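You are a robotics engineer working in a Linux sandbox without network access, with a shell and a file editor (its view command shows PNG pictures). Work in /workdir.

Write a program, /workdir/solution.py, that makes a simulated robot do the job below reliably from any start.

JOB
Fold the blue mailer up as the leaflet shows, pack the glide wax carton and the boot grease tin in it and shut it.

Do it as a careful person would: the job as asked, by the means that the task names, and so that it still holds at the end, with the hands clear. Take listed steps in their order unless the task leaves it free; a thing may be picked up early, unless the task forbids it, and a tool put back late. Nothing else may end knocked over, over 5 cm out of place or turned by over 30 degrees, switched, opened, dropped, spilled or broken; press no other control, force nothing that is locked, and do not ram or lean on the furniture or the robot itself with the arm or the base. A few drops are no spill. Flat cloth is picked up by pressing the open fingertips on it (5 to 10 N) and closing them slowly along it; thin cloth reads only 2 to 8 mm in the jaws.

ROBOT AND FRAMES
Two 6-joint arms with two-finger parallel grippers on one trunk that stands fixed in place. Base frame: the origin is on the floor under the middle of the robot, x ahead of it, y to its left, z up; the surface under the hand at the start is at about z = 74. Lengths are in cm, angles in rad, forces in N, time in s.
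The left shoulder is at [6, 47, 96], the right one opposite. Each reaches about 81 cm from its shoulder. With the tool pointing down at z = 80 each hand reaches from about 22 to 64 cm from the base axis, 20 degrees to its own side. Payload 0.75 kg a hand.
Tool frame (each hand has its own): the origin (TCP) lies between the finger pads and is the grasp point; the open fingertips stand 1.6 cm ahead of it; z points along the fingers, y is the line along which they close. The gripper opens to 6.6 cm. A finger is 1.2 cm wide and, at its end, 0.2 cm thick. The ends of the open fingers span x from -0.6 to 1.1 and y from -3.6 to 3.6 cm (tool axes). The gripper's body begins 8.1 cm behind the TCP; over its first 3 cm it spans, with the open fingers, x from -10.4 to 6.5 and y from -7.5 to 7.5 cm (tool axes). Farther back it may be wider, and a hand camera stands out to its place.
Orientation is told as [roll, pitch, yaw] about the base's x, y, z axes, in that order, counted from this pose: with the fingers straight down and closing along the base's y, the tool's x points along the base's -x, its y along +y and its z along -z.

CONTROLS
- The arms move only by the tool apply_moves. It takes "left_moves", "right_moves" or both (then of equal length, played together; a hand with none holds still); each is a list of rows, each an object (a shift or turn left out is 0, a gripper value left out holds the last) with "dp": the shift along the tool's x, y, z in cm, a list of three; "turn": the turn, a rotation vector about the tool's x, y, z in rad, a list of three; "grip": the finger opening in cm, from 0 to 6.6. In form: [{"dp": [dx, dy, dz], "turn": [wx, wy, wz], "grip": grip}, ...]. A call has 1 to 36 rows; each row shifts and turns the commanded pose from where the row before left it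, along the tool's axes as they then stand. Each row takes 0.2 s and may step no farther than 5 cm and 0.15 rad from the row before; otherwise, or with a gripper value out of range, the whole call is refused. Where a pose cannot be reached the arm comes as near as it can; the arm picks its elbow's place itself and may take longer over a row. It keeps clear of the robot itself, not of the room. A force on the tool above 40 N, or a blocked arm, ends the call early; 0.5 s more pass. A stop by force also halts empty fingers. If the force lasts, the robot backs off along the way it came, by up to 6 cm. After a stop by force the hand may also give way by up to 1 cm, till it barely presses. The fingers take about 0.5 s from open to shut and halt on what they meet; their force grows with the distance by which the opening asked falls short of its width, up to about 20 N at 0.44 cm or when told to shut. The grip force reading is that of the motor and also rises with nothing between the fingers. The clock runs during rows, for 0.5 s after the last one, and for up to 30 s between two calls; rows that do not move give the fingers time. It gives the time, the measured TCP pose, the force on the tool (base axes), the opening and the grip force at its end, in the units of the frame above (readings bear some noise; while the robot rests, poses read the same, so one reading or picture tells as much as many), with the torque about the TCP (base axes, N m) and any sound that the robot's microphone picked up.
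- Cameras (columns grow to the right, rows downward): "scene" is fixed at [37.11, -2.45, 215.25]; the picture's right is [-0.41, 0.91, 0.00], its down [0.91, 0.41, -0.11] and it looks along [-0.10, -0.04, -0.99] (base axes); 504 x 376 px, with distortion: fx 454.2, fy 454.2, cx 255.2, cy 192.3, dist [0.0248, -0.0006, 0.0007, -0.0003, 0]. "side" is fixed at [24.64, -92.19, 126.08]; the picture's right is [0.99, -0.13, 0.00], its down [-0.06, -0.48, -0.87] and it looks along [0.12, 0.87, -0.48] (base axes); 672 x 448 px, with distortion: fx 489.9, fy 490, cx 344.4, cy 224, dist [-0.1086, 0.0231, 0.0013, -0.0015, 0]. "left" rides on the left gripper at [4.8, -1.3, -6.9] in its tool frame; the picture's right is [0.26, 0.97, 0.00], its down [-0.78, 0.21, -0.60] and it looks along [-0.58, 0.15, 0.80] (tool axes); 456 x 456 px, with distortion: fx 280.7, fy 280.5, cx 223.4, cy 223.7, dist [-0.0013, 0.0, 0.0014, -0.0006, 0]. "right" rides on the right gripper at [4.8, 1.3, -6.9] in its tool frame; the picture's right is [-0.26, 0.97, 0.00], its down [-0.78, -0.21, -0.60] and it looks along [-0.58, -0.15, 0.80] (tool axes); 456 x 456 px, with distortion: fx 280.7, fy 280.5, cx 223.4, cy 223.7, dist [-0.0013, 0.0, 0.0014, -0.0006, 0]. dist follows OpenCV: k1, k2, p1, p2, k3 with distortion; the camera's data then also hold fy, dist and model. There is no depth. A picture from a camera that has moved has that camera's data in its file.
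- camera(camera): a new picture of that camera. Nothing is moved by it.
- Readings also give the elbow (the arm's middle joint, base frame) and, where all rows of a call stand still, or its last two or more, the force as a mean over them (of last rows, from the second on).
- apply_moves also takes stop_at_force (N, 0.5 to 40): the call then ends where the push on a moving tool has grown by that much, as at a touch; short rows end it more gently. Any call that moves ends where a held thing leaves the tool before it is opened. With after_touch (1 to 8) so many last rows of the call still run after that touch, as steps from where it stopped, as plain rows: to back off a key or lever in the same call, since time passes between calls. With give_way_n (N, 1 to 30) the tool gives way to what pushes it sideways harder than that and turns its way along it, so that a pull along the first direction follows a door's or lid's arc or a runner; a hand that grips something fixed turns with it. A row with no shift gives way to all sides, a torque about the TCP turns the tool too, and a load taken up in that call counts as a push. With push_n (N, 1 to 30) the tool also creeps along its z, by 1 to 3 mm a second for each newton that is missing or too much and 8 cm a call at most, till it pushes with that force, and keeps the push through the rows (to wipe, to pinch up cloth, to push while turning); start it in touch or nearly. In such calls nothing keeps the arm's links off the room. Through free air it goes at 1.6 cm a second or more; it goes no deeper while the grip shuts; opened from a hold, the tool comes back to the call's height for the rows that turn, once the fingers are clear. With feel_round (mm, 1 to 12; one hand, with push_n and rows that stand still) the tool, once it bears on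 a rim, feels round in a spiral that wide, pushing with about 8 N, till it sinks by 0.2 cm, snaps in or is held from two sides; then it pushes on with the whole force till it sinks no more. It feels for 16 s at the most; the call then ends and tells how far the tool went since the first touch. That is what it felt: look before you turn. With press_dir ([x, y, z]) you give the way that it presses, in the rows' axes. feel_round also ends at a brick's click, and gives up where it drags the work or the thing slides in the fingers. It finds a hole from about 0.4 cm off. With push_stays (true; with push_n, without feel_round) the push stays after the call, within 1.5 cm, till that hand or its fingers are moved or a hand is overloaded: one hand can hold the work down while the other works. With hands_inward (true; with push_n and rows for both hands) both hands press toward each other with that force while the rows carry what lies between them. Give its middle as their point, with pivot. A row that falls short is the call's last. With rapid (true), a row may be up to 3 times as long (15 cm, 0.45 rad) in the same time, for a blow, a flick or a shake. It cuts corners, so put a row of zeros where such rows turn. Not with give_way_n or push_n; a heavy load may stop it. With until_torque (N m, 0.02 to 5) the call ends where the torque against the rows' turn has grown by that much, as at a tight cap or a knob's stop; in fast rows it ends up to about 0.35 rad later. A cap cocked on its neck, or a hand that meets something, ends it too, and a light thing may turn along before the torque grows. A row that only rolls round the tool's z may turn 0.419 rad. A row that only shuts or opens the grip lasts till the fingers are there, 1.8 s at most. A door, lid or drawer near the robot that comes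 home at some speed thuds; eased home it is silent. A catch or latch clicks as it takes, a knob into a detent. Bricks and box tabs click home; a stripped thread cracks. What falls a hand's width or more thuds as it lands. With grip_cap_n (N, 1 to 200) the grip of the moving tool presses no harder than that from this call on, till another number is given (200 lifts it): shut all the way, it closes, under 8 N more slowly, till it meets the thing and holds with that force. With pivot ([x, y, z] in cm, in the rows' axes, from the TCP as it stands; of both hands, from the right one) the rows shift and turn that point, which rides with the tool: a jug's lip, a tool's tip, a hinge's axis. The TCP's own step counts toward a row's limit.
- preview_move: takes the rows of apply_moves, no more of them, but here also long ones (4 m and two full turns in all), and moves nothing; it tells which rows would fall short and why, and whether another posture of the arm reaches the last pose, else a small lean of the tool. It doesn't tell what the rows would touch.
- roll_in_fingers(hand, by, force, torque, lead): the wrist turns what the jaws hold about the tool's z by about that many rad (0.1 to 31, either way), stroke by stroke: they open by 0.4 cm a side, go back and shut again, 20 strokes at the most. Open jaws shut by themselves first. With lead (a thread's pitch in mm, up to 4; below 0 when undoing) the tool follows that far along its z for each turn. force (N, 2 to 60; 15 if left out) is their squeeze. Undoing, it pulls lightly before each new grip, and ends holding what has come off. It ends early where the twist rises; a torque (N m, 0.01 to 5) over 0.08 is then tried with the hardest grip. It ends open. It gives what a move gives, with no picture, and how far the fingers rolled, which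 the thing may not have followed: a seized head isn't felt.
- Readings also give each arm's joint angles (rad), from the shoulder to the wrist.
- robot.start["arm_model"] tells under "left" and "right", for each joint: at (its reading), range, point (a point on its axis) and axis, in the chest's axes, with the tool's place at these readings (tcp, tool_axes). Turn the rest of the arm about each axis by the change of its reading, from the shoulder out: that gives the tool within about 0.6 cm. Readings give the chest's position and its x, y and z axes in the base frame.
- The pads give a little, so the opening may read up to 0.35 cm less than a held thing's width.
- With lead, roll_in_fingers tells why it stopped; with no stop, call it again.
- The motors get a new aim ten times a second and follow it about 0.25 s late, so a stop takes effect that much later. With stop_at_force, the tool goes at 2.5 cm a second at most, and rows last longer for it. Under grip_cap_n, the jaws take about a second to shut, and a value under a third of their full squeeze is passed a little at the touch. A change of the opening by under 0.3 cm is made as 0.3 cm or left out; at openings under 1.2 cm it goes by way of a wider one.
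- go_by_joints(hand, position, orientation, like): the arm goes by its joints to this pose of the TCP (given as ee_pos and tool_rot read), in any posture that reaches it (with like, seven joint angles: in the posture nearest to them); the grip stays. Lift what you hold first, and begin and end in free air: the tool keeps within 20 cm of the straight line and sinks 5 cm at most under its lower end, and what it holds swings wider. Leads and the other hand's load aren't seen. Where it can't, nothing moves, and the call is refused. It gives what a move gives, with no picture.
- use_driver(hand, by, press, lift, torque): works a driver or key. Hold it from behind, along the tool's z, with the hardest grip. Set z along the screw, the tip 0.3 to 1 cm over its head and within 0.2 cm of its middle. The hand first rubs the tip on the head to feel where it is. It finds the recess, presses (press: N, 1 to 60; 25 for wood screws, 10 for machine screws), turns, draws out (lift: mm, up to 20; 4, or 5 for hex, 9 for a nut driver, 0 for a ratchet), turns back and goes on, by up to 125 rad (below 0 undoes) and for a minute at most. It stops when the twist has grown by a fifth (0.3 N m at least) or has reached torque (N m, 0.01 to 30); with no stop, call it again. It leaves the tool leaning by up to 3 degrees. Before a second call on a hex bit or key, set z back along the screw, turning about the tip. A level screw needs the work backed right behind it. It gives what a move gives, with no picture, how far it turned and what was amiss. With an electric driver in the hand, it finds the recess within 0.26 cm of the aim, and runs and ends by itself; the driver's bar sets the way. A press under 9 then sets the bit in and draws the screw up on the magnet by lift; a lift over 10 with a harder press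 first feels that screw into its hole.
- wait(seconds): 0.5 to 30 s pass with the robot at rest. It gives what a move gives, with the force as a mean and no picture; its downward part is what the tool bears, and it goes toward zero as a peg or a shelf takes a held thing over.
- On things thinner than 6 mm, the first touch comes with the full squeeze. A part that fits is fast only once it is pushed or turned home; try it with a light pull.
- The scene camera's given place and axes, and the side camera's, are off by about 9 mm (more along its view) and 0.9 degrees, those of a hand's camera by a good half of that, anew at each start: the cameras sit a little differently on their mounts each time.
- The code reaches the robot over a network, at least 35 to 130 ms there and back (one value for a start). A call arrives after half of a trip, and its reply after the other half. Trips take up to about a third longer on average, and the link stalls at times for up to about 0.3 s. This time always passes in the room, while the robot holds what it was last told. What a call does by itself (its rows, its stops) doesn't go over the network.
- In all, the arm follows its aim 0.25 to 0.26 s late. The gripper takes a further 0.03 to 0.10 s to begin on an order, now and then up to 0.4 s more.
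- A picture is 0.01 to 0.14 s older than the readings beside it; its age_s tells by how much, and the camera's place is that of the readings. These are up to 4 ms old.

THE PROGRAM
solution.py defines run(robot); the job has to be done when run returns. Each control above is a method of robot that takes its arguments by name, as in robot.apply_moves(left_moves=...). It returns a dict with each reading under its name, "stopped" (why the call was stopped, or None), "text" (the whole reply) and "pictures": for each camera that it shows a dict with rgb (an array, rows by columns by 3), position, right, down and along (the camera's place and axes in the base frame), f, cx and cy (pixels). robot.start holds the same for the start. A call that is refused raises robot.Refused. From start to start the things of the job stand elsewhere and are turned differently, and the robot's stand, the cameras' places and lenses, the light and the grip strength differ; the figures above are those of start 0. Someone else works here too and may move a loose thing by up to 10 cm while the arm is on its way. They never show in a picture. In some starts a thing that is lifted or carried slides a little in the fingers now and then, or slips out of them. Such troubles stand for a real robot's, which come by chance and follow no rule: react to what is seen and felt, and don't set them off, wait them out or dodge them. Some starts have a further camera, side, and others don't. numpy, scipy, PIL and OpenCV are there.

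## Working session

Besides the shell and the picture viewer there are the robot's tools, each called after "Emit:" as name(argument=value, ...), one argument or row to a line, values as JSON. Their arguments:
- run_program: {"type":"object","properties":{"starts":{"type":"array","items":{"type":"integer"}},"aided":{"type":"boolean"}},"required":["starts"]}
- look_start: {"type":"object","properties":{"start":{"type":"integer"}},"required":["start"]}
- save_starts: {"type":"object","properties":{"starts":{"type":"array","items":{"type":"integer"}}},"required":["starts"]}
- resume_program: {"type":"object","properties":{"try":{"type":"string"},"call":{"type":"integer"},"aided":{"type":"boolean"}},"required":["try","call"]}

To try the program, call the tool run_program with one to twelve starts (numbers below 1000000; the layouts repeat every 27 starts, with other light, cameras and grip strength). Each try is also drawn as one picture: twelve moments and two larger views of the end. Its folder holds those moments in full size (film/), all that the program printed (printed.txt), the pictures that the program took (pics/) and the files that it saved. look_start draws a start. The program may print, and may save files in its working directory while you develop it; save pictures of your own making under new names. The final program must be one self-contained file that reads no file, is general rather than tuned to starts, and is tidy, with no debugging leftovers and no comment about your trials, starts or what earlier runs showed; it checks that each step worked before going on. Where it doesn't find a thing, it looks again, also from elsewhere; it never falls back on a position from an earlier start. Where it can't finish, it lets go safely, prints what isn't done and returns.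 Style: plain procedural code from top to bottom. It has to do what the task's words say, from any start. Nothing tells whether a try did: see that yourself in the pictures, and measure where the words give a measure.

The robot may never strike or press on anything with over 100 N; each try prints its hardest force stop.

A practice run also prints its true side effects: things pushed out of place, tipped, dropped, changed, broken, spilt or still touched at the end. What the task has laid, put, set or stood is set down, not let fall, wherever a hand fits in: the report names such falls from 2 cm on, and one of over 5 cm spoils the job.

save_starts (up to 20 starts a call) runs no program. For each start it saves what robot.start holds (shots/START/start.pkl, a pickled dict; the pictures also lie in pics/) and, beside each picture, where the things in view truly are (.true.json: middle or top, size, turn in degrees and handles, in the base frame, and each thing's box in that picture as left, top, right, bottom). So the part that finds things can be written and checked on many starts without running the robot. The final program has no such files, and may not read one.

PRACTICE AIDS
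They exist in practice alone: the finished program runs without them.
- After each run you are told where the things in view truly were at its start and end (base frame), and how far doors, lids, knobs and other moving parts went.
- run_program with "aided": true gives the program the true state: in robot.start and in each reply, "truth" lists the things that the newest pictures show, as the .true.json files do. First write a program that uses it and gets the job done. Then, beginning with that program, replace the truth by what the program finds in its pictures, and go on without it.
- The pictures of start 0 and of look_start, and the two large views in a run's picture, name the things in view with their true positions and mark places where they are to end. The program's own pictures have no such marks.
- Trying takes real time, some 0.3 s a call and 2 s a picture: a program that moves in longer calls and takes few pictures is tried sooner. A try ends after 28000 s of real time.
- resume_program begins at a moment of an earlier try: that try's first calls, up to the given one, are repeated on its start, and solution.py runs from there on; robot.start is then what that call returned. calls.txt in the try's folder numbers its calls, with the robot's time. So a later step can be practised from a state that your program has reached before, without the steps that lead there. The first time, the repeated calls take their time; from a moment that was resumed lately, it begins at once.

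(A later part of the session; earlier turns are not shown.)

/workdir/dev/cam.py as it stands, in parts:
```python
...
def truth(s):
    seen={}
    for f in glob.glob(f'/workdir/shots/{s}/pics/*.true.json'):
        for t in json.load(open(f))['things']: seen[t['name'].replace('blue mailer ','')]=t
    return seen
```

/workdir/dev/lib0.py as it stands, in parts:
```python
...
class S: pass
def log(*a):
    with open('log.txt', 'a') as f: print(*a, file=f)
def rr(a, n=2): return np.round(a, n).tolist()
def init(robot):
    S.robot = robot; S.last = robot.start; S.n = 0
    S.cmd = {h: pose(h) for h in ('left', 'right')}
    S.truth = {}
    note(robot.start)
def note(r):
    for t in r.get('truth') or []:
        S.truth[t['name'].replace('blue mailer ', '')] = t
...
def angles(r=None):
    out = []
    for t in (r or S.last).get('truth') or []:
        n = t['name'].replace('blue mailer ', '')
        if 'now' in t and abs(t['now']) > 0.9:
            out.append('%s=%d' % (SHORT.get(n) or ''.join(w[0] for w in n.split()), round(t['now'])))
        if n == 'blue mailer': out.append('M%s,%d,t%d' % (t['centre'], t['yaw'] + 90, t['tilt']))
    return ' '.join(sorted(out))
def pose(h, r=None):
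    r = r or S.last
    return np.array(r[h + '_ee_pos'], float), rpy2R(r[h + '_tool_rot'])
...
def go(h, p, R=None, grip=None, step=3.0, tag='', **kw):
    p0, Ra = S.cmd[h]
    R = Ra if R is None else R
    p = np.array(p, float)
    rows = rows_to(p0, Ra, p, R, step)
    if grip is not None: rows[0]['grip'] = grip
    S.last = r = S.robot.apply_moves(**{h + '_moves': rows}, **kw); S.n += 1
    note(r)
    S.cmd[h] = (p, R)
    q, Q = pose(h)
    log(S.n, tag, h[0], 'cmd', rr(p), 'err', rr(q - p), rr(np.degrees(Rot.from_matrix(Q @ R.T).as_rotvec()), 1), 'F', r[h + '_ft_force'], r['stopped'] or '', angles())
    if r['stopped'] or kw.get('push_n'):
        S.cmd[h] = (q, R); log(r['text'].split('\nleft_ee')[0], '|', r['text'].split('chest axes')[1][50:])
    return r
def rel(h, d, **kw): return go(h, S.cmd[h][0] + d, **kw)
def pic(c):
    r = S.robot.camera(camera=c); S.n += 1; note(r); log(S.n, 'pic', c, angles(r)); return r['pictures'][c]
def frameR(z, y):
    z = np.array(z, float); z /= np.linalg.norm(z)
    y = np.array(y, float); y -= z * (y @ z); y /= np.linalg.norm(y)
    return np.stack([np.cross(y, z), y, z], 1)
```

```bash
cd /workdir; cat runs/004_start13/log.txt | cut -c1-260; ls runs/004_start13/pics | grep png | tr '\n' ' '
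cat > dev/mont.py <<'EOF'
import sys,glob,cv2,numpy as np,os
# usage: mont.py run pattern cols size [first last]
d=glob.glob(f'/workdir/runs/{sys.argv[1]}*')[0]
fs=sorted(f for p in sys.argv[2].split(',') for f in glob.glob(f'{d}/pics/*{p}*.png'))
if len(sys.argv)>5: fs=[f for f in fs if int(sys.argv[5])<=int(os.path.basename(f).split('_')[0])<=int(sys.argv[6])]
cols=int(sys.argv[3]);sz=int(sys.argv[4])
ims=[]
for f in fs:
    i=cv2.imread(f)
    if i.shape[0]==i.shape[1]: i=i[::-1,::-1]
    else:
        h,w=i.shape[:2]; i=i[:,(w-h)//2:(w+h)//2]
    i=cv2.resize(i,(sz,sz),interpolation=cv2.INTER_AREA if sz<i.shape[0] else cv2.INTER_CUBIC).copy()
    cv2.putText(i,os.path.basename(f)[:-4],(3,14),0,0.5,(0,255,255),1); ims.append(i)
while len(ims)%cols: ims.append(ims[0]*0)
cv2.imwrite('/workdir/v/a.png',np.vstack([np.hstack(ims[i:i+cols]) for i in range(0,len(ims),cols)]))
EOF
python3 dev/mont.py 004 right,side 3 400 1 999
```

```text
1  r cmd [37.0, -30.0, 98.0] err [0.13, 0.13, -0.28] [-0.2, 0.6, -0.1] F [8.5, 5.2, 1.4]  M[36.8, 0.3, 74.1],-1,t0
2  l cmd [36.8, 5.3, 88.0] err [-0.2, -0.14, 0.88] [-0.2, -0.5, -0.2] F [1.0, -0.9, 3.4]  M[36.8, 0.3, 74.1],-1,t0
3 pic scene M[36.8, 0.3, 74.1],-1,t0
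4  l cmd [36.8, 3.3, 78.5] err [-0.02, 0.21, 0.43] [0.2, 0.1, 0.2] F [-6.1, 7.1, 3.2]  M[36.8, 0.3, 74.1],-1,t0
5  l cmd [36.8, 3.3, 78.1] err [-0.02, 0.12, 0.38] [0.1, 0.1, 0.2] F [-6.5, 8.0, 3.6]  M[36.8, 0.3, 74.1],-1,t0
6  l cmd [36.8, 3.3, 77.7] err [0.05, 0.03, 0.54] [-0.1, -0.1, 0.1] F [-2.0, 3.7, 4.0]  M[36.8, 0.3, 74.1],-1,t0
7  l cmd [36.8, 3.3, 77.3] err [0.03, 0.05, 0.32] [0.0, -0.1, 0.1] F [-5.1, 5.9, 4.2]  M[36.8, 0.3, 74.1],-1,t0
8  l cmd [36.8, 3.3, 76.9] err [0.08, 0.02, 0.38] [-0.1, -0.2, -0.0] F [-3.3, 3.8, 3.1]  M[36.8, 0.3, 74.1],-1,t0
9  l cmd [36.8, 3.3, 76.5] err [0.08, -0.02, 0.42] [-0.2, -0.2, 0.1] F [-1.7, 3.8, 4.0]  M[36.8, 0.3, 74.1],-1,t0
10  l cmd [36.8, 3.3, 76.1] err [0.0, 0.08, 0.25] [0.1, 0.1, 0.1] F [-5.4, 6.6, 4.0]  M[36.8, 0.3, 74.1],-1,t0
11  l cmd [36.8, 3.3, 75.7] err [0.01, 0.05, 0.38] [-0.0, -0.0, 0.1] F [-4.7, 5.9, 4.6]  M[36.8, 0.3, 74.1],-1,t0
12  l cmd [36.8, 3.3, 75.3] err [0.01, 0.07, 0.32] [0.1, 0.0, 0.1] F [-5.3, 6.2, 4.0]  M[36.8, 0.3, 74.1],-1,t0
13  l cmd [36.8, 3.3, 74.9] err [0.04, 0.01, 0.58] [-0.1, -0.1, -0.0] F [-5.5, 7.3, 6.0]  M[36.8, 0.2, 74.1],-1,t0
14  l cmd [36.8, 3.3, 74.5] err [0.14, -0.14, 0.96] [-0.5, -0.3, -0.0] F [-6.9, 9.4, 13.6]  M[36.9, 0.1, 74.1],-1,t0
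15  l cmd [36.8, 3.3, 74.1] err [0.24, -0.31, 1.35] [-0.9, -0.4, 0.1] F [-7.2, 10.2, 15.7]  M[37.0, -0.1, 74.1],-1,t0
16  l cmd [36.8, 3.3, 73.7] err [0.37, -0.51, 1.72] [-1.3, -0.6, 0.2] F [-7.0, 10.6, 18.7]  M[37.2, -0.3, 74.1],-1,t0
17  l cmd [36.8, 3.3, 73.7] err [0.39, -0.55, 1.72] [-1.3, -0.7, 0.2] F [-7.6, 10.3, 18.8]  M[37.2, -0.3, 74.1],-1,t0
18  l cmd [36.8, 3.3, 73.7] err [0.4, -0.56, 1.72] [-1.3, -0.7, 0.2] F [-7.2, 10.9, 18.7]  M[37.2, -0.4, 74.1],-1,t0
19  r cmd [37.05, -23.74, 87.63] err [0.03, 0.12, 0.55] [-0.1, -1.0, 0.4] F [-0.3, 1.5, 3.1]  M[37.3, -0.4, 74.1],-1,t0
20 pic right M[37.3, -0.4, 74.1],-1,t0
21  r cmd [37.05, -23.74, 80.13] err [-0.13, 0.26, 0.39] [0.3, -0.1, 0.2] F [-5.0, -1.8, 3.7]  M[37.3, -0.4, 74.1],-1,t0
22  r cmd [37.05, -23.74, 79.73] err [-0.14, 0.28, 0.31] [0.5, -0.2, 0.3] F [-3.8, -2.3, 5.1]  M[37.3, -0.4, 74.1],-1,t0
23  r cmd [37.05, -23.74, 79.33] err [-0.2, 0.29, 0.41] [0.5, -0.1, 0.4] F [-5.7, -1.8, 5.5]  M[37.3, -0.4, 74.1],-1,t0
24  r cmd [37.05, -23.74, 78.93] err [-0.19, 0.29, 0.4] [0.5, 0.0, 0.4] F [-5.8, -1.2, 4.5]  M[37.3, -0.4, 74.1],-1,t0
25  r cmd [37.05, -23.74, 78.53] err [-0.16, 0.29, 0.51] [0.5, -0.1, 0.4] F [-4.4, -1.8, 4.6]  M[37.3, -0.4, 74.1],-1,t0
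26  r cmd [37.05, -23.74, 78.13] err [-0.08, 0.32, 0.35] [0.5, -0.1, 0.2] F [-4.5, -1.5, 6.3]  M[37.3, -0.4, 74.1],-1,t0
27  r cmd [37.05, -23.74, 77.73] err [-0.09, 0.31, 0.4] [0.5, -0.1, 0.3] F [-5.5, -3.3, 6.2]  M[37.3, -0.4, 74.1],-1,t0
28  r cmd [37.05, -23.74, 77.33] err [-0.03, 0.22, 0.72] [0.9, 0.4, -0.3] F [-10.2, -6.8, 18.0]  M[37.3, -0.4, 74.1],-1,t0
29  r cmd [37.05, -23.74, 76.93] err [0.02, 0.15, 1.08] [1.4, 0.9, -0.8] F [-13.9, -10.9, 28.3]  M[37.3, -0.4, 74.1],-1,t0
30  r cmd [37.05, -23.74, 76.53] err [0.06, 0.17, 1.55] [1.7, 1.5, -1.2] F [-0.7, -1.3, 4.1] stopped in row 1 (right hand): the force on the tool passed its limit at 40 N (the readings are from after the stop); the commanded pose is now the measured one M[37.3
t: 26.7 | 02, 0.0001, 1.0]]
stops so far: 1, the hardest at 40 N
stopped in row 1 (right hand): the force on the tool passed its limit at 40 N (the readings are from after the stop); the commanded pose is now the measured one
31 pic right M[37.3, -0.4, 74.1],-1,t0
32 pic side M[37.3, -0.4, 74.1],-1,t0
33  r cmd [37.11, -23.07, 78.08] err [0.01, -0.48, 0.02] [1.7, 1.7, -1.4] F [-1.8, -4.7, 4.7]  M[37.3, -0.5, 74.1],-1,t0
34  r cmd [37.11, -22.57, 78.08] err [0.05, -0.92, 0.03] [1.6, 2.3, -2.1] F [-3.9, -10.2, 8.3]  M[37.3, -0.5, 74.1],-1,t0
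35  r cmd [37.11, -22.07, 78.08] err [0.18, -1.31, 0.05] [1.3, 2.5, -2.7] F [-9.4, -15.0, 14.3]  M[37.3, -0.5, 74.2],-1,t0
36  r cmd [37.11, -21.57, 78.08] err [-0.12, -0.3, 0.12] [1.4, 1.1, -0.8] F [-4.2, -2.1, 5.4]  M[37.3, 0.3, 74.2],-3,t0
37 pic right M[37.3, 0.3, 74.2],-3,t0
38  r cmd [37.11, -21.07, 78.08] err [0.11, -0.65, 0.1] [1.2, 1.1, -1.3] F [-5.0, -5.5, 4.4]  M[37.3, 0.4, 74.1],-3,t0
39  r cmd [37.11, -20.57, 78.08] err [-0.06, -0.37, 0.12] [1.3, 1.1, -0.8] F [-5.6, -3.6, 4.8]  M[37.4, 1.2, 74.2],-5,t0
40  r cmd [37.11, -20.07, 78.08] err [0.1, -0.39, 0.18] [1.4, 1.0, -0.9] F [-4.4, -3.8, 5.3]  M[37.4, 1.7, 74.2],-5,t0
41  r cmd [37.11, -19.57, 78.08] err [0.09, -0.49, 0.16] [1.3, 1.0, -1.0] F [-5.2, -4.2, 5.7]  M[37.5, 2.1, 74.1],-6,t0
42 pic right M[37.5, 2.1, 74.1],-6,t0
43  r cmd [37.11, -19.07, 78.08] err [0.04, -0.26, 0.26] [1.5, 0.9, -0.8] F [-4.8, -3.0, 3.8]  M[37.6, 2.8, 74.2],-7,t0
44  r cmd [37.11, -18.57, 78.08] err [0.23, -0.5, 0.31] [1.5, 1.1, -1.2] F [-5.8, -5.4, 7.7]  M[37.6, 3.0, 74.1],-6,t0
45  r cmd [37.11, -18.07, 78.08] err [0.33, -0.59, 0.37] [1.6, 0.9, -1.3] F [-4.0, -4.2, 5.9]  M[37.7, 3.3, 74.1],-6,t0
46  r cmd [37.11, -17.57, 78.08] err [0.19, -0.49, 0.4] [1.6, 0.9, -1.1] F [-4.2, -4.3, 6.7]  M[37.7, 3.3, 74.1],-6,t0
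47 pic right M[37.7, 3.3, 74.2],-6,t0
48  r cmd [37.11, -17.07, 78.08] err [0.21, -0.48, 0.45] [1.6, 0.8, -1.0] F [-4.9, -3.8, 7.2]  M[37.7, 3.4, 74.2],-6,t0
49  r cmd [37.11, -16.57, 78.08] err [0.28, -0.52, 0.45] [1.6, 0.8, -1.1] F [-4.6, -4.5, 6.7]  M[37.7, 3.4, 74.1],-6,t0
50 pic side M[37.7, 3.4, 74.1],-6,t0
51  r cmd [37.11, -16.07, 78.78] err [0.32, -0.9, -0.32] [1.3, 1.6, -1.8] F [0.5, -3.4, -1.8]  M[37.7, 3.4, 74.1],-6,t0
52  r cmd [37.11, -15.57, 79.48] err [-0.32, -0.51, -0.81] [0.9, 2.2, -0.8] F [-0.8, 0.6, -7.5]  M[37.7, 3.4, 74.1],-6,t0
53  r cmd [37.11, -15.07, 80.18] err [-0.2, -0.5, -0.83] [0.8, 2.2, -0.9] F [0.0, -0.4, -8.0]  M[37.7, 3.4, 74.1],-6,t0
54  r cmd [37.11, -14.57, 80.88] err [-0.22, -0.45, -0.77] [0.8, 2.2, -0.9] F [0.6, -1.0, -7.7]  M[37.7, 3.4, 74.1],-6,t0
55  r cmd [37.11, -14.07, 81.58] err [-0.12, -0.5, -0.71] [0.8, 2.2, -0.9] F [0.7, 0.3, -7.6]  M[37.7, 3.4, 74.1],-6,t0
56  r cmd [37.11, -13.57, 82.28] err [-0.1, -0.6, -0.79] [0.8, 2.2, -0.9] F [1.8, -0.9, -7.1]  M[37.7, 3.4, 74.1],-6,t0
57  r cmd [37.11, -13.07, 82.98] err [-0.21, -0.61, -0.74] [0.7, 2.2, -0.9] F [1.1, -0.7, -7.1]  M[37.7, 3.4, 74.1],-6,t0
58  r cmd [37.11, -12.57, 83.68] err [-0.27, -0.6, -0.82] [0.7, 2.2, -0.9] F [0.7, 0.3, -6.8]  M[37.7, 3.4, 74.1],-6,t0
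59 pic right M[37.7, 3.4, 74.1],-6,t0
60 pic side M[37.7, 3.4, 74.1],-6,t0
000_left.png 000_right.png 000_scene.png 000_side.png 003_scene.png 022_right.png 035_right.png 036_side.png 041_right.png 047_right.png 053_right.png 056_side.png 066_right.png 067_side.png 
```

View /workdir/v/a.png

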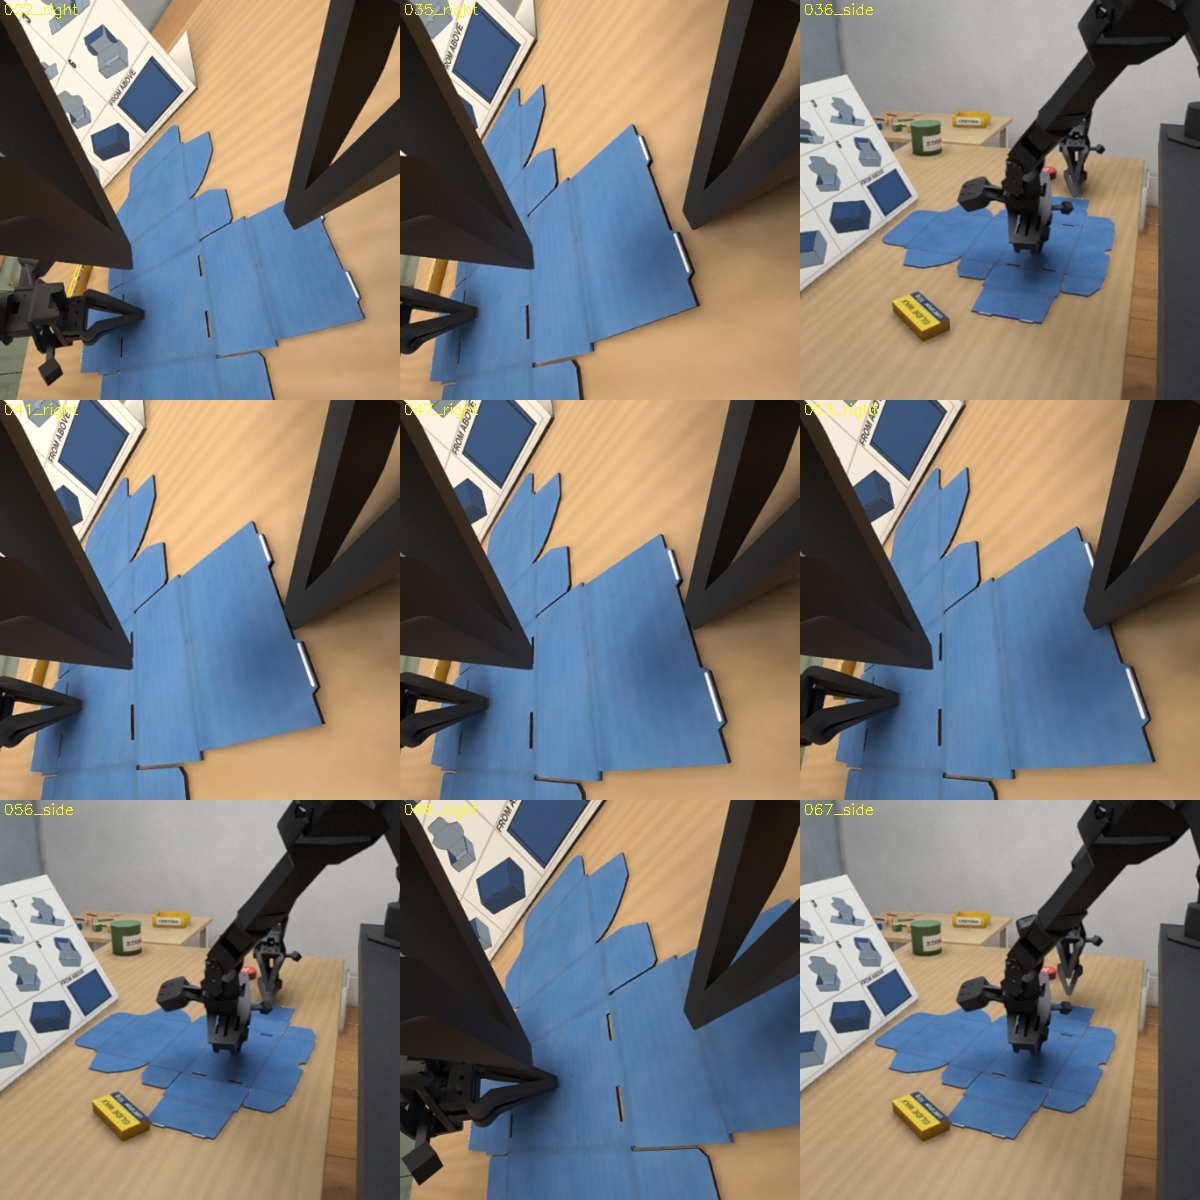

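```bash
cd /workdir; python3 - <<'EOF'
s=open('dev/lib0.py').read()
s=s.replace("""    if r['stopped'] or kw.get('push_n'):
        S.cmd[h] = (q, R); log(r['text'].split('\\nleft_ee')[0], '|', r['text'].split('chest axes')[1][50:])
""","""    if r['stopped'] or kw.get('push_n'):
        S.cmd[h] = (q, Q); log(r['text'].split('chest axes')[1][60:])
""")
s=s.replace("log(S.n, tag, h[0], 'cmd', rr(p), 'err', rr(q - p), rr(np.degrees(Rot.from_matrix(Q @ R.T).as_rotvec()), 1), 'F', r[h + '_ft_force'], r['stopped'] or '', angles())",
"o = 'left' if h == 'right' else 'right'\n    log(S.n, tag, h[0], rr(p, 1), 'e', rr(q - p), 'F', rr(r[h + '_ft_force'], 0), '| o', rr(pose(o)[0] - S.cmd[o][0], 1), r[o + '_ft_force'][2], angles())")
s=s.replace("def log(*a):\n    with open('log.txt', 'a') as f: print(*a, file=f)","def log(*a):\n    with open('log.txt', 'a') as f: print(' '.join(map(str, a)).replace(', ', ',').replace('.0,', ',').replace('.0]', ']'), file=f)")
open('dev/lib0.py','w').write(s)
EOF
cat dev/lib0.py > solution.py; cat >> solution.py <<'EOF'
def run(robot):
    init(robot)
    c = np.array(S.truth['blue mailer']['centre'])
    RL = frameR([0, -0.2, -1], [0, 1, 0])
    go('right', [37, -30, 98])
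    go('left', [c[0], c[1] + 5, 88], RL, grip=0)
    pic('scene')
    go('left', [c[0], c[1] + 3, 76.5])
    go('left', [c[0], c[1] + 3, 74.0], step=0.5)
    th = np.radians(55)
    RR = frameR([0, np.sin(th), -np.cos(th)], [0, 1, 0])
    tip = RR @ [0.25, -3.4, 1.6]
    go('right', np.array([c[0], c[1] - 24.5, 84]) - tip, RR)
    go('right', np.array([c[0], c[1] - 24.5, 74.8]) - tip)
    for i in range(3): rel('right', [0, 0, -0.3])
    for i in range(8):
        rel('right', [0, 0.5, 0])
    pic('right')
    for i in range(8): rel('right', [0, 0.3, 0.4])
    pic('right')
    for i in range(4): rel('right', [0, 0.5, 0.7])
    pic('right'); pic('side')
EOF
```

```text
(no output)
```

Emit:
run_program(
  starts=[13],
  aided=true,
)

```text
start 13: the program ran to its end; ended at 29 s after 34 calls; force stops 0; side effects: coach mailer is still touched; coach mailer right inner is still touched; picture: runs/005_start13/film.png
truly, at the start (base frame, cm): blue mailer middle [36.8, 0.3, 74.1], turned -91.0 degrees; glide wax carton middle [48.6, 25.7, 74.9], turned -35.0 degrees; blue mailer inside top [37.2, 0.2, 74.3], turned -91.0 degrees; boot grease tin middle [44.0, -35.3, 74.9], turned -97.0 degrees; blue mailer right wall top middle [36.5, -15.7, 74.1], turned to 0.0 degrees (shut 90.0, open 0.0); blue mailer right outer wall middle [36.6, -12.2, 74.1], turned to -0.0 degrees (shut 90.0, open 0.0); blue mailer right inner wall middle [36.5, -19.2, 74.1], turned to 0.0 degrees (shut 90.0, open 0.0); blue mailer right back ear middle [45.3, -11.4, 74.1], turned to 0.0 degrees (shut 90.0, open 0.0); blue mailer right front ear middle [27.9, -11.1, 74.1], turned to -0.0 degrees (shut 90.0, open 0.0); blue mailer left outer wall middle [37.0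, 12.7, 74.1], turned to -0.0 degrees (shut 90.0, open 0.0); blue mailer left front ear middle [28.3, 11.9, 74.1], turned to -0.0 degrees (shut 90.0, open 0.0); blue mailer right lid wing middle [54.1, -10.6, 74.1], turned to 0.0 degrees (shut 90.0, open 0.0); blue mailer left wall top middle [37.1, 16.2, 74.1], turned to 0.0 degrees (shut 90.0, open 0.0); blue mailer back wall middle [45.6, 0.1, 74.1], turned to -0.0 degrees (shut 90.0, open 0.0); blue mailer left inner wall middle [37.2, 19.7, 74.1], turned to 0.0 degrees (shut 90.0, open 0.0); blue mailer front wall middle [28.0, 0.4, 74.1], turned to 0.0 degrees (shut 90.0, open 0.0)
truly, at the end (base frame, cm): blue mailer middle [37.9, 3.1, 74.1], turned -93.0 degrees; glide wax carton middle [48.6, 25.7, 74.9], turned -35.0 degrees; blue mailer inside top [38.3, 3.1, 74.3], turned -93.0 degrees; boot grease tin middle [44.0, -35.3, 74.9], turned -97.0 degrees; blue mailer right inner wall middle [37.0, -14.9, 76.8], turned to 47.7 degrees (shut 90.0, open 0.0); blue mailer back wall middle [46.7, 2.7, 74.2], turned to 0.0 degrees (shut 90.0, open 0.0); blue mailer front wall middle [29.1, 3.6, 74.2], turned to 0.0 degrees (shut 90.0, open 0.0); blue mailer right wall top middle [37.1, -12.9, 74.2], turned to 8.1 degrees (shut 90.0, open 0.0); blue mailer right outer wall middle [37.3, -9.4, 74.1], turned to -0.0 degrees (shut 90.0, open 0.0); blue mailer left outer wall middle [38.5, 15.6, 74.2], turned to 0.0 degrees (shut 90.0, open 0.0); blue mailer left back ear middle [47.1, 14.2, 74.2], turned to 0.0 degrees (shut 90.0, open 0.0); blue mailer left front ear middle [29.8, 15.0, 74.2], turned to 0.0 degrees (shut 90.0, open 0.0); blue mailer right front ear middle [28.7, -7.9, 74.2], turned to 0.0 degrees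 (shut 90.0, open 0.0); blue mailer right back ear middle [46.0, -8.8, 74.2], turned to 0.0 degrees (shut 90.0, open 0.0); blue mailer left wall top middle [38.7, 19.1, 74.2], turned to -0.0 degrees (shut 90.0, open 0.0); blue mailer lid middle [55.3, 2.2, 74.2], turned to -0.0 degrees (shut 90.0, open 0.0)
truly, parts that move: blue mailer right wall top turns from 90 (shut) to 0 (open) degrees: 0 at the start, 0 to 11.7 on the way, 8.1 at the end; blue mailer right outer wall turns from 90 (shut) to 0 (open) degrees: -0 at the start, -0 to 0.7 on the way, -0 at the end; blue mailer right inner wall turns from 90 (shut) to 0 (open) degrees: 0 at the start, 0 to 47.7 on the way, 47.7 at the end; blue mailer right back ear turns from 90 (shut) to 0 (open) degrees: 0 at the start, 0 to 0 on the way, 0 at the end; blue mailer right front ear turns from 90 (shut) to 0 (open) degrees: -0 at the start, -0 to -0 on the way, 0 at the end; blue mailer left outer wall turns from 90 (shut) to 0 (open) degrees: -0 at the start, -0 to 0.1 on the way, 0 at the end; blue mailer left front ear turns from 90 (shut) to 0 (open) degrees: -0 at the start, -0 to -0 on the way, 0 at the end; blue mailer right lid wing turns from 90 (shut) to 0 (open) degrees: 0 at the start, 0 to 0 on the way, 0 at the end
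```

```bash
cd /workdir; cat runs/005*/log.txt | cut -c1-200; python3 dev/mont.py 005 right,side 4 380 1 999
```

```text
1  r [37,-30,98] e [0.19,0.16,-0.26] F [9,5,1] | o [0,0,0] -0.6 M[36.8,0.3,74.1],-1,t0
2  l [36.8,5.3,88] e [-0.27,-0.09,0.82] F [-1,2,2] | o [0.1,0.1,-0.3] 1.3 M[36.8,0.3,74.1],-1,t0
3 pic scene M[36.8,0.3,74.1],-1,t0
4  l [36.8,3.3,76.5] e [0.1,0.18,0.48] F [-6,8,3] | o [0.1,0.1,-0.3] 0.1 M[36.8,0.3,74.1],-1,t0
5  l [36.8,3.3,74] e [0.37,-0.26,1.61] F [-6,10,17] | o [0.1,0.1,-0.3] 0.3 M[37,-0.1,74.1],-1,t0
6  r [37,-23.6,87.7] e [0.18,0.35,0.45] F [2,1,4] | o [0.4,-0.3,1.6] 16.0 M[37,-0.1,74.1],-1,t0
7  r [37,-23.6,78.5] e [-0.04,0.25,0.24] F [-5,-1,5] | o [0.4,-0.3,1.6] 16.3 M[37,-0.1,74.1],-1,t0
8  r [37,-23.6,78.2] e [-0.01,0.26,0.34] F [-5,-2,5] | o [0.4,-0.3,1.6] 15.4 M[37,-0.1,74.1],-1,t0
9  r [37,-23.6,77.9] e [-0.01,0.25,0.38] F [-3,-1,5] | o [0.4,-0.3,1.6] 16.0 M[37,-0.1,74.1],-1,t0
10  r [37,-23.6,77.6] e [0.01,0.23,0.54] F [-7,-4,13] | o [0.4,-0.3,1.6] 16.1 M[37,-0.1,74.1],-1,t0
11  r [37,-23.1,77.6] e [0.09,-0.29,0.55] F [-8,-9,12] | o [0.4,-0.3,1.6] 16.9 M[37,-0.1,74.1],-1,t0
12  r [37,-22.6,77.6] e [0.28,-0.63,0.57] F [-9,-10,14] | o [0.4,-0.3,1.6] 16.9 M[37.1,-0.1,74.1],-1,t0
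13  r [37,-22.1,77.6] e [0.49,-1,0.54] F [-8,-15,15] | o [0.4,-0.3,1.6] 15.8 M[37.1,-0.1,74.1],-1,t0
14  r [37,-21.6,77.6] e [1.16,-1.17,0.59] F [-5,-11,11] | o [0.4,-0.3,1.6] 16.1 M[37.1,-0.2,74.1],-1,t0
15  r [37,-21.1,77.6] e [1.32,-1.56,0.6] F [-7,-15,14] | o [0.4,-0.3,1.6] 16.9 M[37.1,-0.1,74.1],-1,t0
16  r [37,-20.6,77.6] e [1.46,-1.84,0.61] F [-5,-16,13] | o [0.5,-0.2,1.6] 22.0 M[37.2,0.2,74.1],-1,t0
17  r [37,-20.1,77.6] e [1.58,-2.19,0.59] F [-9,-20,16] | o [0.6,-0.2,1.6] 16.4 M[37.2,0.3,74.1],-1,t0
18  r [37,-19.6,77.6] e [1.72,-2.45,0.6] F [-6,-19,13] | o [0.7,-0.1,1.6] 17.0 M[37.3,0.6,74.1],0,t0
19 pic right M[37.3,0.6,74.1],0,t0
20  r [37,-19.3,78] e [1.76,-2.62,0.22] F [-5,-20,10] | o [0.7,-0.1,1.6] 17.5 M[37.3,0.6,74.1],0,t0
21  r [37,-19,78.4] e [1.74,-2.74,-0.2] F [-1,-20,4] | o [0.7,-0.1,1.6] 16.5 M[37.4,0.8,74.1],-1,t0
22  r [37,-18.7,78.8] e [1.75,-3,-0.6] F [1,-20,-1] | o [0.7,-0.1,1.6] 17.4 M[37.4,0.8,74.1],-1,t0
23  r [37,-18.4,79.2] e [1.73,-3.25,-1] F [1,-18,-6] | o [0.7,-0.1,1.6] 18.8 M[37.4,0.8,74.1],-1,t0
24  r [37,-18.1,79.6] e [1.44,-2.92,-1.1] F [2,-15,-8] | o [0.9,0.1,1.7] 15.1 M[37.6,1.4,74.1],-2,t0
25  r [37,-17.8,80] e [1.3,-2.68,-1.02] F [-1,-16,-6] | o [1,0.1,1.6] 18.8 M[37.6,1.9,74.1],-2,t0 riw=4 rwt=3
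26  r [37,-17.5,80.4] e [1.26,-2.4,-1] F [0,-13,-6] | o [1.1,0.2,1.6] 17.2 M[37.7,2.4,74.1],-3,t0 riw=5 rwt=4
27  r [37,-17.2,80.8] e [1.23,-2.4,-1.09] F [-2,-16,-5] | o [1.1,0.2,1.6] 17.2 M[37.8,2.6,74.1],-3,t0 riw=7 rwt=5
28 pic right M[37.8,2.6,74.1],-3,t0 riw=7 rwt=5
29  r [37,-16.7,81.5] e [1.3,-2.44,-1.1] F [-2,-14,-3] | o [1.2,0.2,1.6] 15.4 M[37.8,2.9,74.1],-3,t0 riw=10 rwt=8
30  r [37,-16.2,82.2] e [1.34,-2.35,-0.93] F [-2,-15,-1] | o [1.2,0.2,1.6] 15.5 M[37.9,3.1,74.1],-3,t0 riw=14 rwt=12
31  r [37,-15.7,82.9] e [1.39,-2.14,-0.56] F [-5,-18,5] | o [1.2,0.2,1.6] 16.1 M[37.9,3.1,74.1],-3,t0 riw=28 rwt=10
32  r [37,-15.2,83.6] e [1.33,-1.34,0.01] F [1,-8,2] | o [1.2,0.2,1.6] 17.7 M[37.9,3.1,74.1],-3,t0 riw=48 rwt=8
33 pic right M[37.9,3.1,74.1],-3,t0 riw=48 rwt=8
34 pic side M[37.9,3.1,74.1],-3,t0 riw=48 rwt=8
```

View /workdir/v/a.png

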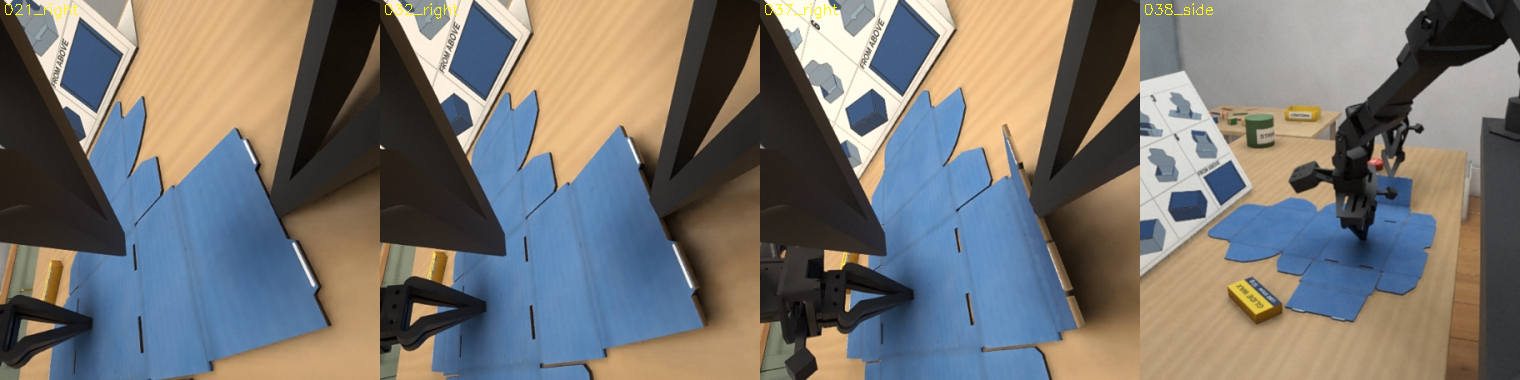

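```bash
cd /workdir; cat dev/lib0.py > solution.py; cat >> solution.py <<'EOF'
def wait(s):
    S.last = r = S.robot.wait(seconds=s); S.n += 1; note(r); log(S.n, 'wait', s, angles(r))
def run(robot):
    init(robot)
    pic('scene')
    R = S.cmd['right'][1]
    tip = R @ [0.25, -3.4, 1.6]
    def T(y, z, **k): go('right', np.array([38, y, z]) - tip, **k)
    log('tip', pose('right')[0] + tip)
    rel('right', [0, -2, 0]); rel('right', [0, -1.5, 0]); wait(3)
    T(-18.5, 77.5)
    for y in (-16, -15, -14, -13): T(y, 78)
    T(-18.5, 78); wait(1); wait(5); wait(20)
    for y in (-13, -12, -11): T(y, 78)
    T(-18.5, 78); wait(1); wait(5)
    for y in (-13, -11, -10, -9): T(y, 77.5)
    wait(5)
    T(-18.5, 78); wait(1); wait(5); wait(20)
    pic('right')
EOF
```

```text
(no output)
```

Emit:
resume_program(
  try="runs/005_start13",
  call=32,
  aided=true,
)

```text
start 13: the program ran to its end; ended at 116 s after 29 calls; force stops 0; side effects: coach mailer is still touched; picture: runs/006_start13/film.png
truly, at the start (base frame, cm): blue mailer middle [36.8, 0.3, 74.1], turned -91.0 degrees; glide wax carton middle [48.6, 25.7, 74.9], turned -35.0 degrees; blue mailer inside top [37.2, 0.2, 74.3], turned -91.0 degrees; boot grease tin middle [44.0, -35.3, 74.9], turned -97.0 degrees; blue mailer right wall top middle [36.5, -15.7, 74.1], turned to 0.0 degrees (shut 90.0, open 0.0); blue mailer right outer wall middle [36.6, -12.2, 74.1], turned to -0.0 degrees (shut 90.0, open 0.0); blue mailer right inner wall middle [36.5, -19.2, 74.1], turned to 0.0 degrees (shut 90.0, open 0.0); blue mailer right back ear middle [45.3, -11.4, 74.1], turned to 0.0 degrees (shut 90.0, open 0.0); blue mailer right front ear middle [27.9, -11.1, 74.1],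 turned to -0.0 degrees (shut 90.0, open 0.0); blue mailer left outer wall middle [37.0, 12.7, 74.1], turned to -0.0 degrees (shut 90.0, open 0.0); blue mailer left front ear middle [28.3, 11.9, 74.1], turned to -0.0 degrees (shut 90.0, open 0.0); blue mailer right lid wing middle [54.1, -10.6, 74.1], turned to 0.0 degrees (shut 90.0, open 0.0); blue mailer left wall top middle [37.1, 16.2, 74.1], turned to 0.0 degrees (shut 90.0, open 0.0); blue mailer back wall middle [45.6, 0.1, 74.1], turned to -0.0 degrees (shut 90.0, open 0.0); blue mailer left inner wall middle [37.2, 19.7, 74.1], turned to 0.0 degrees (shut 90.0, open 0.0); blue mailer front wall middle [28.0, 0.4, 74.1], turned to 0.0 degrees (shut 90.0, open 0.0)
truly, at the end (base frame, cm): blue mailer middle [37.9, 2.9, 74.1], turned -93.0 degrees; glide wax carton middle [48.6, 25.7, 74.9], turned -35.0 degrees; blue mailer inside top [38.3, 2.9, 74.3], turned -93.0 degrees; boot grease tin middle [44.0, -35.3, 74.9], turned -97.0 degrees; blue mailer right inner wall middle [37.0, -16.3, 75.2], turned to 19.2 degrees (shut 90.0, open 0.0); blue mailer right wall top middle [37.1, -13.1, 74.2], turned to -0.1 degrees (shut 90.0, open 0.0); blue mailer back wall middle [46.8, 2.5, 74.1], turned to 0.0 degrees (shut 90.0, open 0.0); blue mailer front wall middle [29.2, 3.3, 74.2], turned to 0.0 degrees (shut 90.0, open 0.0); blue mailer right outer wall middle [37.3, -9.6, 74.2], turned to 0.0 degrees (shut 90.0, open 0.0); blue mailer right front ear middle [28.7, -8.2, 74.2], turned to 0.0 degrees (shut 90.0, open 0.0); blue mailer left outer wall middle [38.6, 15.4, 74.2], turned to 0.0 degrees (shut 90.0, open 0.0); blue mailer left back ear middle [47.2, 13.9, 74.2], turned to 0.0 degrees (shut 90.0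, open 0.0); blue mailer left front ear middle [29.9, 14.8, 74.2], turned to 0.0 degrees (shut 90.0, open 0.0); blue mailer right back ear middle [46.0, -9.0, 74.2], turned to 0.0 degrees (shut 90.0, open 0.0); blue mailer left wall top middle [38.7, 18.9, 74.2], turned to -0.0 degrees (shut 90.0, open 0.0); blue mailer lid middle [55.4, 2.0, 74.1], turned to -0.0 degrees (shut 90.0, open 0.0)
truly, parts that move: blue mailer right wall top turns from 90 (shut) to 0 (open) degrees: 0 at the start, -0.1 to 11.7 on the way, -0.1 at the end; blue mailer right outer wall turns from 90 (shut) to 0 (open) degrees: -0 at the start, -0 to 0.7 on the way, 0 at the end; blue mailer right inner wall turns from 90 (shut) to 0 (open) degrees: 0 at the start, 0 to 47.7 on the way, 19.2 at the end; blue mailer right back ear turns from 90 (shut) to 0 (open) degrees: 0 at the start, 0 to 0 on the way, 0 at the end; blue mailer right front ear turns from 90 (shut) to 0 (open) degrees: -0 at the start, -0 to -0 on the way, 0 at the end; blue mailer left outer wall turns from 90 (shut) to 0 (open) degrees: -0 at the start, -0 to 0.1 on the way, 0 at the end; blue mailer left front ear turns from 90 (shut) to 0 (open) degrees: -0 at the start, -0 to -0 on the way, 0 at the end; blue mailer right lid wing turns from 90 (shut) to 0 (open) degrees: 0 at the start, 0 to 0 on the way, 0 at the end
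```

```bash
cd /workdir; cat runs/006*/log.txt | cut -c1-200; python3 dev/mont.py 006 right,side 4 380 1 999
```

```text
1 pic scene M[37.9,3.1,74.1],-3,t0 riw=48 rwt=8
tip [ 38.09274251 -17.11663246  79.89598224]
2  r [38.4,-18.5,83.6] e [-1.31,1.62,-0.38] F [7,4,-8] | o [0,-0,0] 17.1 M[37.9,3.1,74.1],-3,t0 riw=19
3  r [38.4,-20,83.6] e [-1.07,1.45,-0.36] F [6,3,-8] | o [0,-0,0] 16.4 M[37.9,3.1,74.1],-3,t0 riw=19
4 wait 3 M[37.9,3,74.1],-3,t0 riw=19
5  r [38.3,-17.9,81.2] e [-1.45,1.27,0.48] F [-5,-4,4] | o [-0,-0.1,0] 15.9 M[37.9,3,74.1],-3,t0 riw=19
6  r [38.3,-15.4,81.7] e [-1.63,1.23,0.49] F [-5,-3,4] | o [-0,-0.1,0] 16.2 M[37.9,3,74.1],-3,t0 riw=19
7  r [38.3,-14.4,81.7] e [-1.58,1.22,0.46] F [-5,-5,4] | o [-0,-0.1,0] 15.7 M[37.9,3,74.1],-3,t0 riw=19
8  r [38.3,-13.4,81.7] e [-1.54,1.3,0.47] F [-5,-4,4] | o [-0,-0.1,0] 15.5 M[37.9,3,74.1],-3,t0 riw=19
9  r [38.3,-12.4,81.7] e [-1.62,1.35,0.42] F [-4,-5,4] | o [-0,-0.1,0] 16.2 M[37.9,3,74.1],-3,t0 riw=19
10  r [38.3,-17.9,81.7] e [-1.08,1.54,-0.54] F [6,4,-9] | o [-0,-0.1,0] 13.9 M[37.9,3,74.1],-3,t0 riw=19
11 wait 1 M[37.9,3,74.1],-3,t0 riw=19
12 wait 5 M[37.9,3,74.1],-3,t0 riw=19
13 wait 20 M[37.9,2.9,74.1],-3,t0 riw=19
14  r [38.3,-12.4,81.7] e [-1.65,1.27,0.31] F [-6,-4,5] | o [0,-0.2,0] 15.7 M[37.9,2.9,74.1],-3,t0 riw=19
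15  r [38.3,-11.4,81.7] e [-1.64,1.23,0.33] F [-4,-4,4] | o [0,-0.2,0] 14.7 M[37.9,2.9,74.1],-3,t0 riw=19
16  r [38.3,-10.4,81.7] e [-1.61,1.19,0.38] F [-6,-4,4] | o [0,-0.2,0] 15.1 M[37.9,2.9,74.1],-3,t0 riw=19
17  r [38.3,-17.9,81.7] e [-1.22,1.55,-0.24] F [7,4,-9] | o [0,-0.2,0] 15.3 M[37.9,2.9,74.1],-3,t0 riw=19
18 wait 1 M[37.9,2.9,74.1],-3,t0 riw=19
19 wait 5 M[37.9,2.9,74.1],-3,t0 riw=19
20  r [38.3,-12.4,81.2] e [-1.94,1.37,0.2] F [-4,-5,4] | o [0,-0.2,0] 14.8 M[37.9,2.9,74.1],-3,t0 riw=19
21  r [38.3,-10.4,81.2] e [-1.89,1.26,0.25] F [-5,-4,5] | o [0,-0.2,0] 15.2 M[37.9,2.9,74.1],-3,t0 riw=19
22  r [38.3,-9.4,81.2] e [-1.8,1.32,0.17] F [-5,-4,5] | o [0,-0.2,0] 14.9 M[37.9,2.9,74.1],-3,t0 riw=19
23  r [38.3,-8.4,81.2] e [-1.74,1.27,0.18] F [-5,-5,4] | o [0,-0.2,0] 14.7 M[37.9,2.9,74.1],-3,t0 riw=19
24 wait 5 M[37.9,2.9,74.1],-3,t0 riw=19
25  r [38.3,-17.9,81.7] e [-1.46,1.56,-0.55] F [5,4,-9] | o [0,-0.2,0] 14.2 M[37.9,2.9,74.1],-3,t0 riw=19
26 wait 1 M[37.9,2.9,74.1],-3,t0 riw=19
27 wait 5 M[37.9,2.9,74.1],-3,t0 riw=19
28 wait 20 M[37.9,2.9,74.1],-3,t0 riw=19
29 pic right M[37.9,2.9,74.1],-3,t0 riw=19
```

```bash
cd /workdir; cat >> dev/lib0.py <<'EOF'
def wait(s):
    S.last = r = S.robot.wait(seconds=s); S.n += 1; note(r); log(S.n, 'wait', s, angles(r))
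def goto(h, p, R=None, n=2, **k):
    go(h, p, R, **k)
    for i in range(n):
        e = np.array(p) - pose(h)[0]
        if np.abs(e).max() < 0.15: break
        rel(h, e)
EOF
cat dev/lib0.py > solution.py; cat >> solution.py <<'EOF'
def run(robot):
    import os
    log(os.getcwd(), os.path.exists('/workdir/runs/005_start13/log.txt'))
    init(robot)
    c = np.array(S.truth['blue mailer']['centre'])
    RL = frameR([0, -0.3, -1], [0, 1, 0])
    go('right', [37, -30, 98])
    go('left', [c[0] - 8, c[1] + 7, 88], RL, grip=0)
    pic('scene')
    go('left', [c[0] - 8, c[1] + 5, 76.5])
    go('left', [c[0] - 8, c[1] + 5, 74.0], step=0.5)
    c = np.array(S.truth['blue mailer']['centre'])
    th = np.radians(35)
    RR = frameR([0, np.sin(th), -np.cos(th)], [0, 1, 0])
    tip = RR @ [0.25, 0, 1.6]
    def T(v, z, **k): go('right', np.array([c[0] - 8.3, c[1] + v, z]) - tip, RR, **k)
    T(-17, 84, grip=0)
    T(-15.5, 74.6)
    T(-15.5, 74.1); T(-15.5, 73.8)
    T(-14, 73.9); T(-13.5, 74)
    pic('right')
    T(-13.2, 74.6); T(-13, 75.2); T(-12.7, 76); T(-12, 77); T(-11, 77.5)
    pic('right')
    T(-14, 76.5); T(-15.5, 75); wait(3)
    for v in (-10, -9, -8, -7, -6):
        T(-12, 77); T(v, 77.5 if v < -7.5 else 77); T(-12, 77); T(-14, 76.5)
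    wait(10); wait(30)
    T(-12, 77); T(-7, 77.5); T(-5.5, 76.5); T(-5.5, 75.5); pic('right'); wait(10); T(-6, 79.5); wait(1); wait(10); wait(30)
    pic('right'); pic('side')
EOF
```

```text
(no output)
```

Emit:
run_program(
  starts=[13],
  aided=true,
)

```text
start 13: the program ran to its end; ended at 139 s after 55 calls; force stops 2, the hardest at 47 N; side effects: coach mailer front is still touched; picture: runs/007_start13/film.png
truly, at the start (base frame, cm): blue mailer middle [36.8, 0.3, 74.1], turned -91.0 degrees; glide wax carton middle [48.6, 25.7, 74.9], turned -35.0 degrees; blue mailer inside top [37.2, 0.2, 74.3], turned -91.0 degrees; boot grease tin middle [44.0, -35.3, 74.9], turned -97.0 degrees; blue mailer right wall top middle [36.5, -15.7, 74.1], turned to 0.0 degrees (shut 90.0, open 0.0); blue mailer right outer wall middle [36.6, -12.2, 74.1], turned to -0.0 degrees (shut 90.0, open 0.0); blue mailer right inner wall middle [36.5, -19.2, 74.1], turned to 0.0 degrees (shut 90.0, open 0.0); blue mailer right back ear middle [45.3, -11.4, 74.1], turned to 0.0 degrees (shut 90.0, open 0.0); blue mailer right front ear middle [27.9, -11.1, 74.1], turned to -0.0 degrees (shut 90.0, open 0.0); blue mailer left outer wall middle [37.0, 12.7, 74.1], turned to -0.0 degrees (shut 90.0, open 0.0); blue mailer left front ear middle [28.3, 11.9, 74.1], turned to -0.0 degrees (shut 90.0, open 0.0); blue mailer right lid wing middle [54.1, -10.6, 74.1], turned to 0.0 degrees (shut 90.0, open 0.0); blue mailer left wall top middle [37.1, 16.2, 74.1], turned to 0.0 degrees (shut 90.0, open 0.0); blue mailer back wall middle [45.6, 0.1, 74.1], turned to -0.0 degrees (shut 90.0, open 0.0); blue mailer left inner wall middle [37.2, 19.7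, 74.1], turned to 0.0 degrees (shut 90.0, open 0.0); blue mailer front wall middle [28.0, 0.4, 74.1], turned to 0.0 degrees (shut 90.0, open 0.0)
truly, at the end (base frame, cm): blue mailer middle [37.2, 0.4, 74.1], turned -93.0 degrees; glide wax carton middle [48.6, 25.7, 74.9], turned -35.0 degrees; blue mailer inside top [37.6, 0.4, 74.3], turned -93.0 degrees; boot grease tin middle [44.0, -35.3, 74.9], turned -97.0 degrees; blue mailer front wall middle [28.5, 0.8, 74.1], turned to -0.0 degrees (shut 90.0, open 0.0); blue mailer right front ear middle [28.1, -10.7, 74.1], turned to -0.0 degrees (shut 90.0, open 0.0); blue mailer left front ear middle [29.1, 12.3, 74.2], turned to 0.0 degrees (shut 90.0, open 0.0); blue mailer left outer wall middle [37.8, 12.9, 74.1], turned to -0.0 degrees (shut 90.0, open 0.0); blue mailer right outer wall middle [36.7, -12.1, 74.1], turned to -0.0 degrees (shut 90.0, open 0.0); blue mailer right wall top middle [36.5, -15.6, 74.1], turned to -0.0 degrees (shut 90.0, open 0.0); blue mailer left wall top middle [38.0, 16.3, 74.1], turned to 0.0 degrees (shut 90.0, open 0.0); blue mailer right inner wall middle [36.3, -19.0, 74.1], turned to 0.0 degrees (shut 90.0, open 0.0); blue mailer left inner wall middle [38.1, 19.8, 74.1], turned to -0.0 degrees (shut 90.0, open 0.0); blue mailer back wall middle [46.1, 0.0, 74.1], turned to -0.0 degrees (shut 90.0, open 0.0); blue mailer left back ear middle [46.4, 11.5, 74.2], turned to 0.0 degrees (shut 90.0, open 0.0); blue mailer right back ear middle [45.4, -11.5, 74.2], turned to 0.0 degrees (shut 90.0, open 0.0)
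truly, parts that move: blue mailer right wall top turns from 90 (shut) to 0 (open) degrees: 0 at the start, 0 to 0 on the way, -0 at the end; blue mailer right outer wall turns from 90 (shut) to 0 (open) degrees: -0 at the start, -0 to -0 on the way, -0 at the end; blue mailer right inner wall turns from 90 (shut) to 0 (open) degrees: 0 at the start, 0 to 0 on the way, 0 at the end; blue mailer right back ear turns from 90 (shut) to 0 (open) degrees: 0 at the start, 0 to 0 on the way, 0 at the end; blue mailer right front ear turns from 90 (shut) to 0 (open) degrees: -0 at the start, -0 to -0 on the way, -0 at the end; blue mailer left outer wall turns from 90 (shut) to 0 (open) degrees: -0 at the start, -0 to -0 on the way, -0 at the end; blue mailer left front ear turns from 90 (shut) to 0 (open) degrees: -0 at the start, -0 to -0 on the way, 0 at the end; blue mailer right lid wing turns from 90 (shut) to 0 (open) degrees: 0 at the start, 0 to 0 on the way, 0 at the end
```

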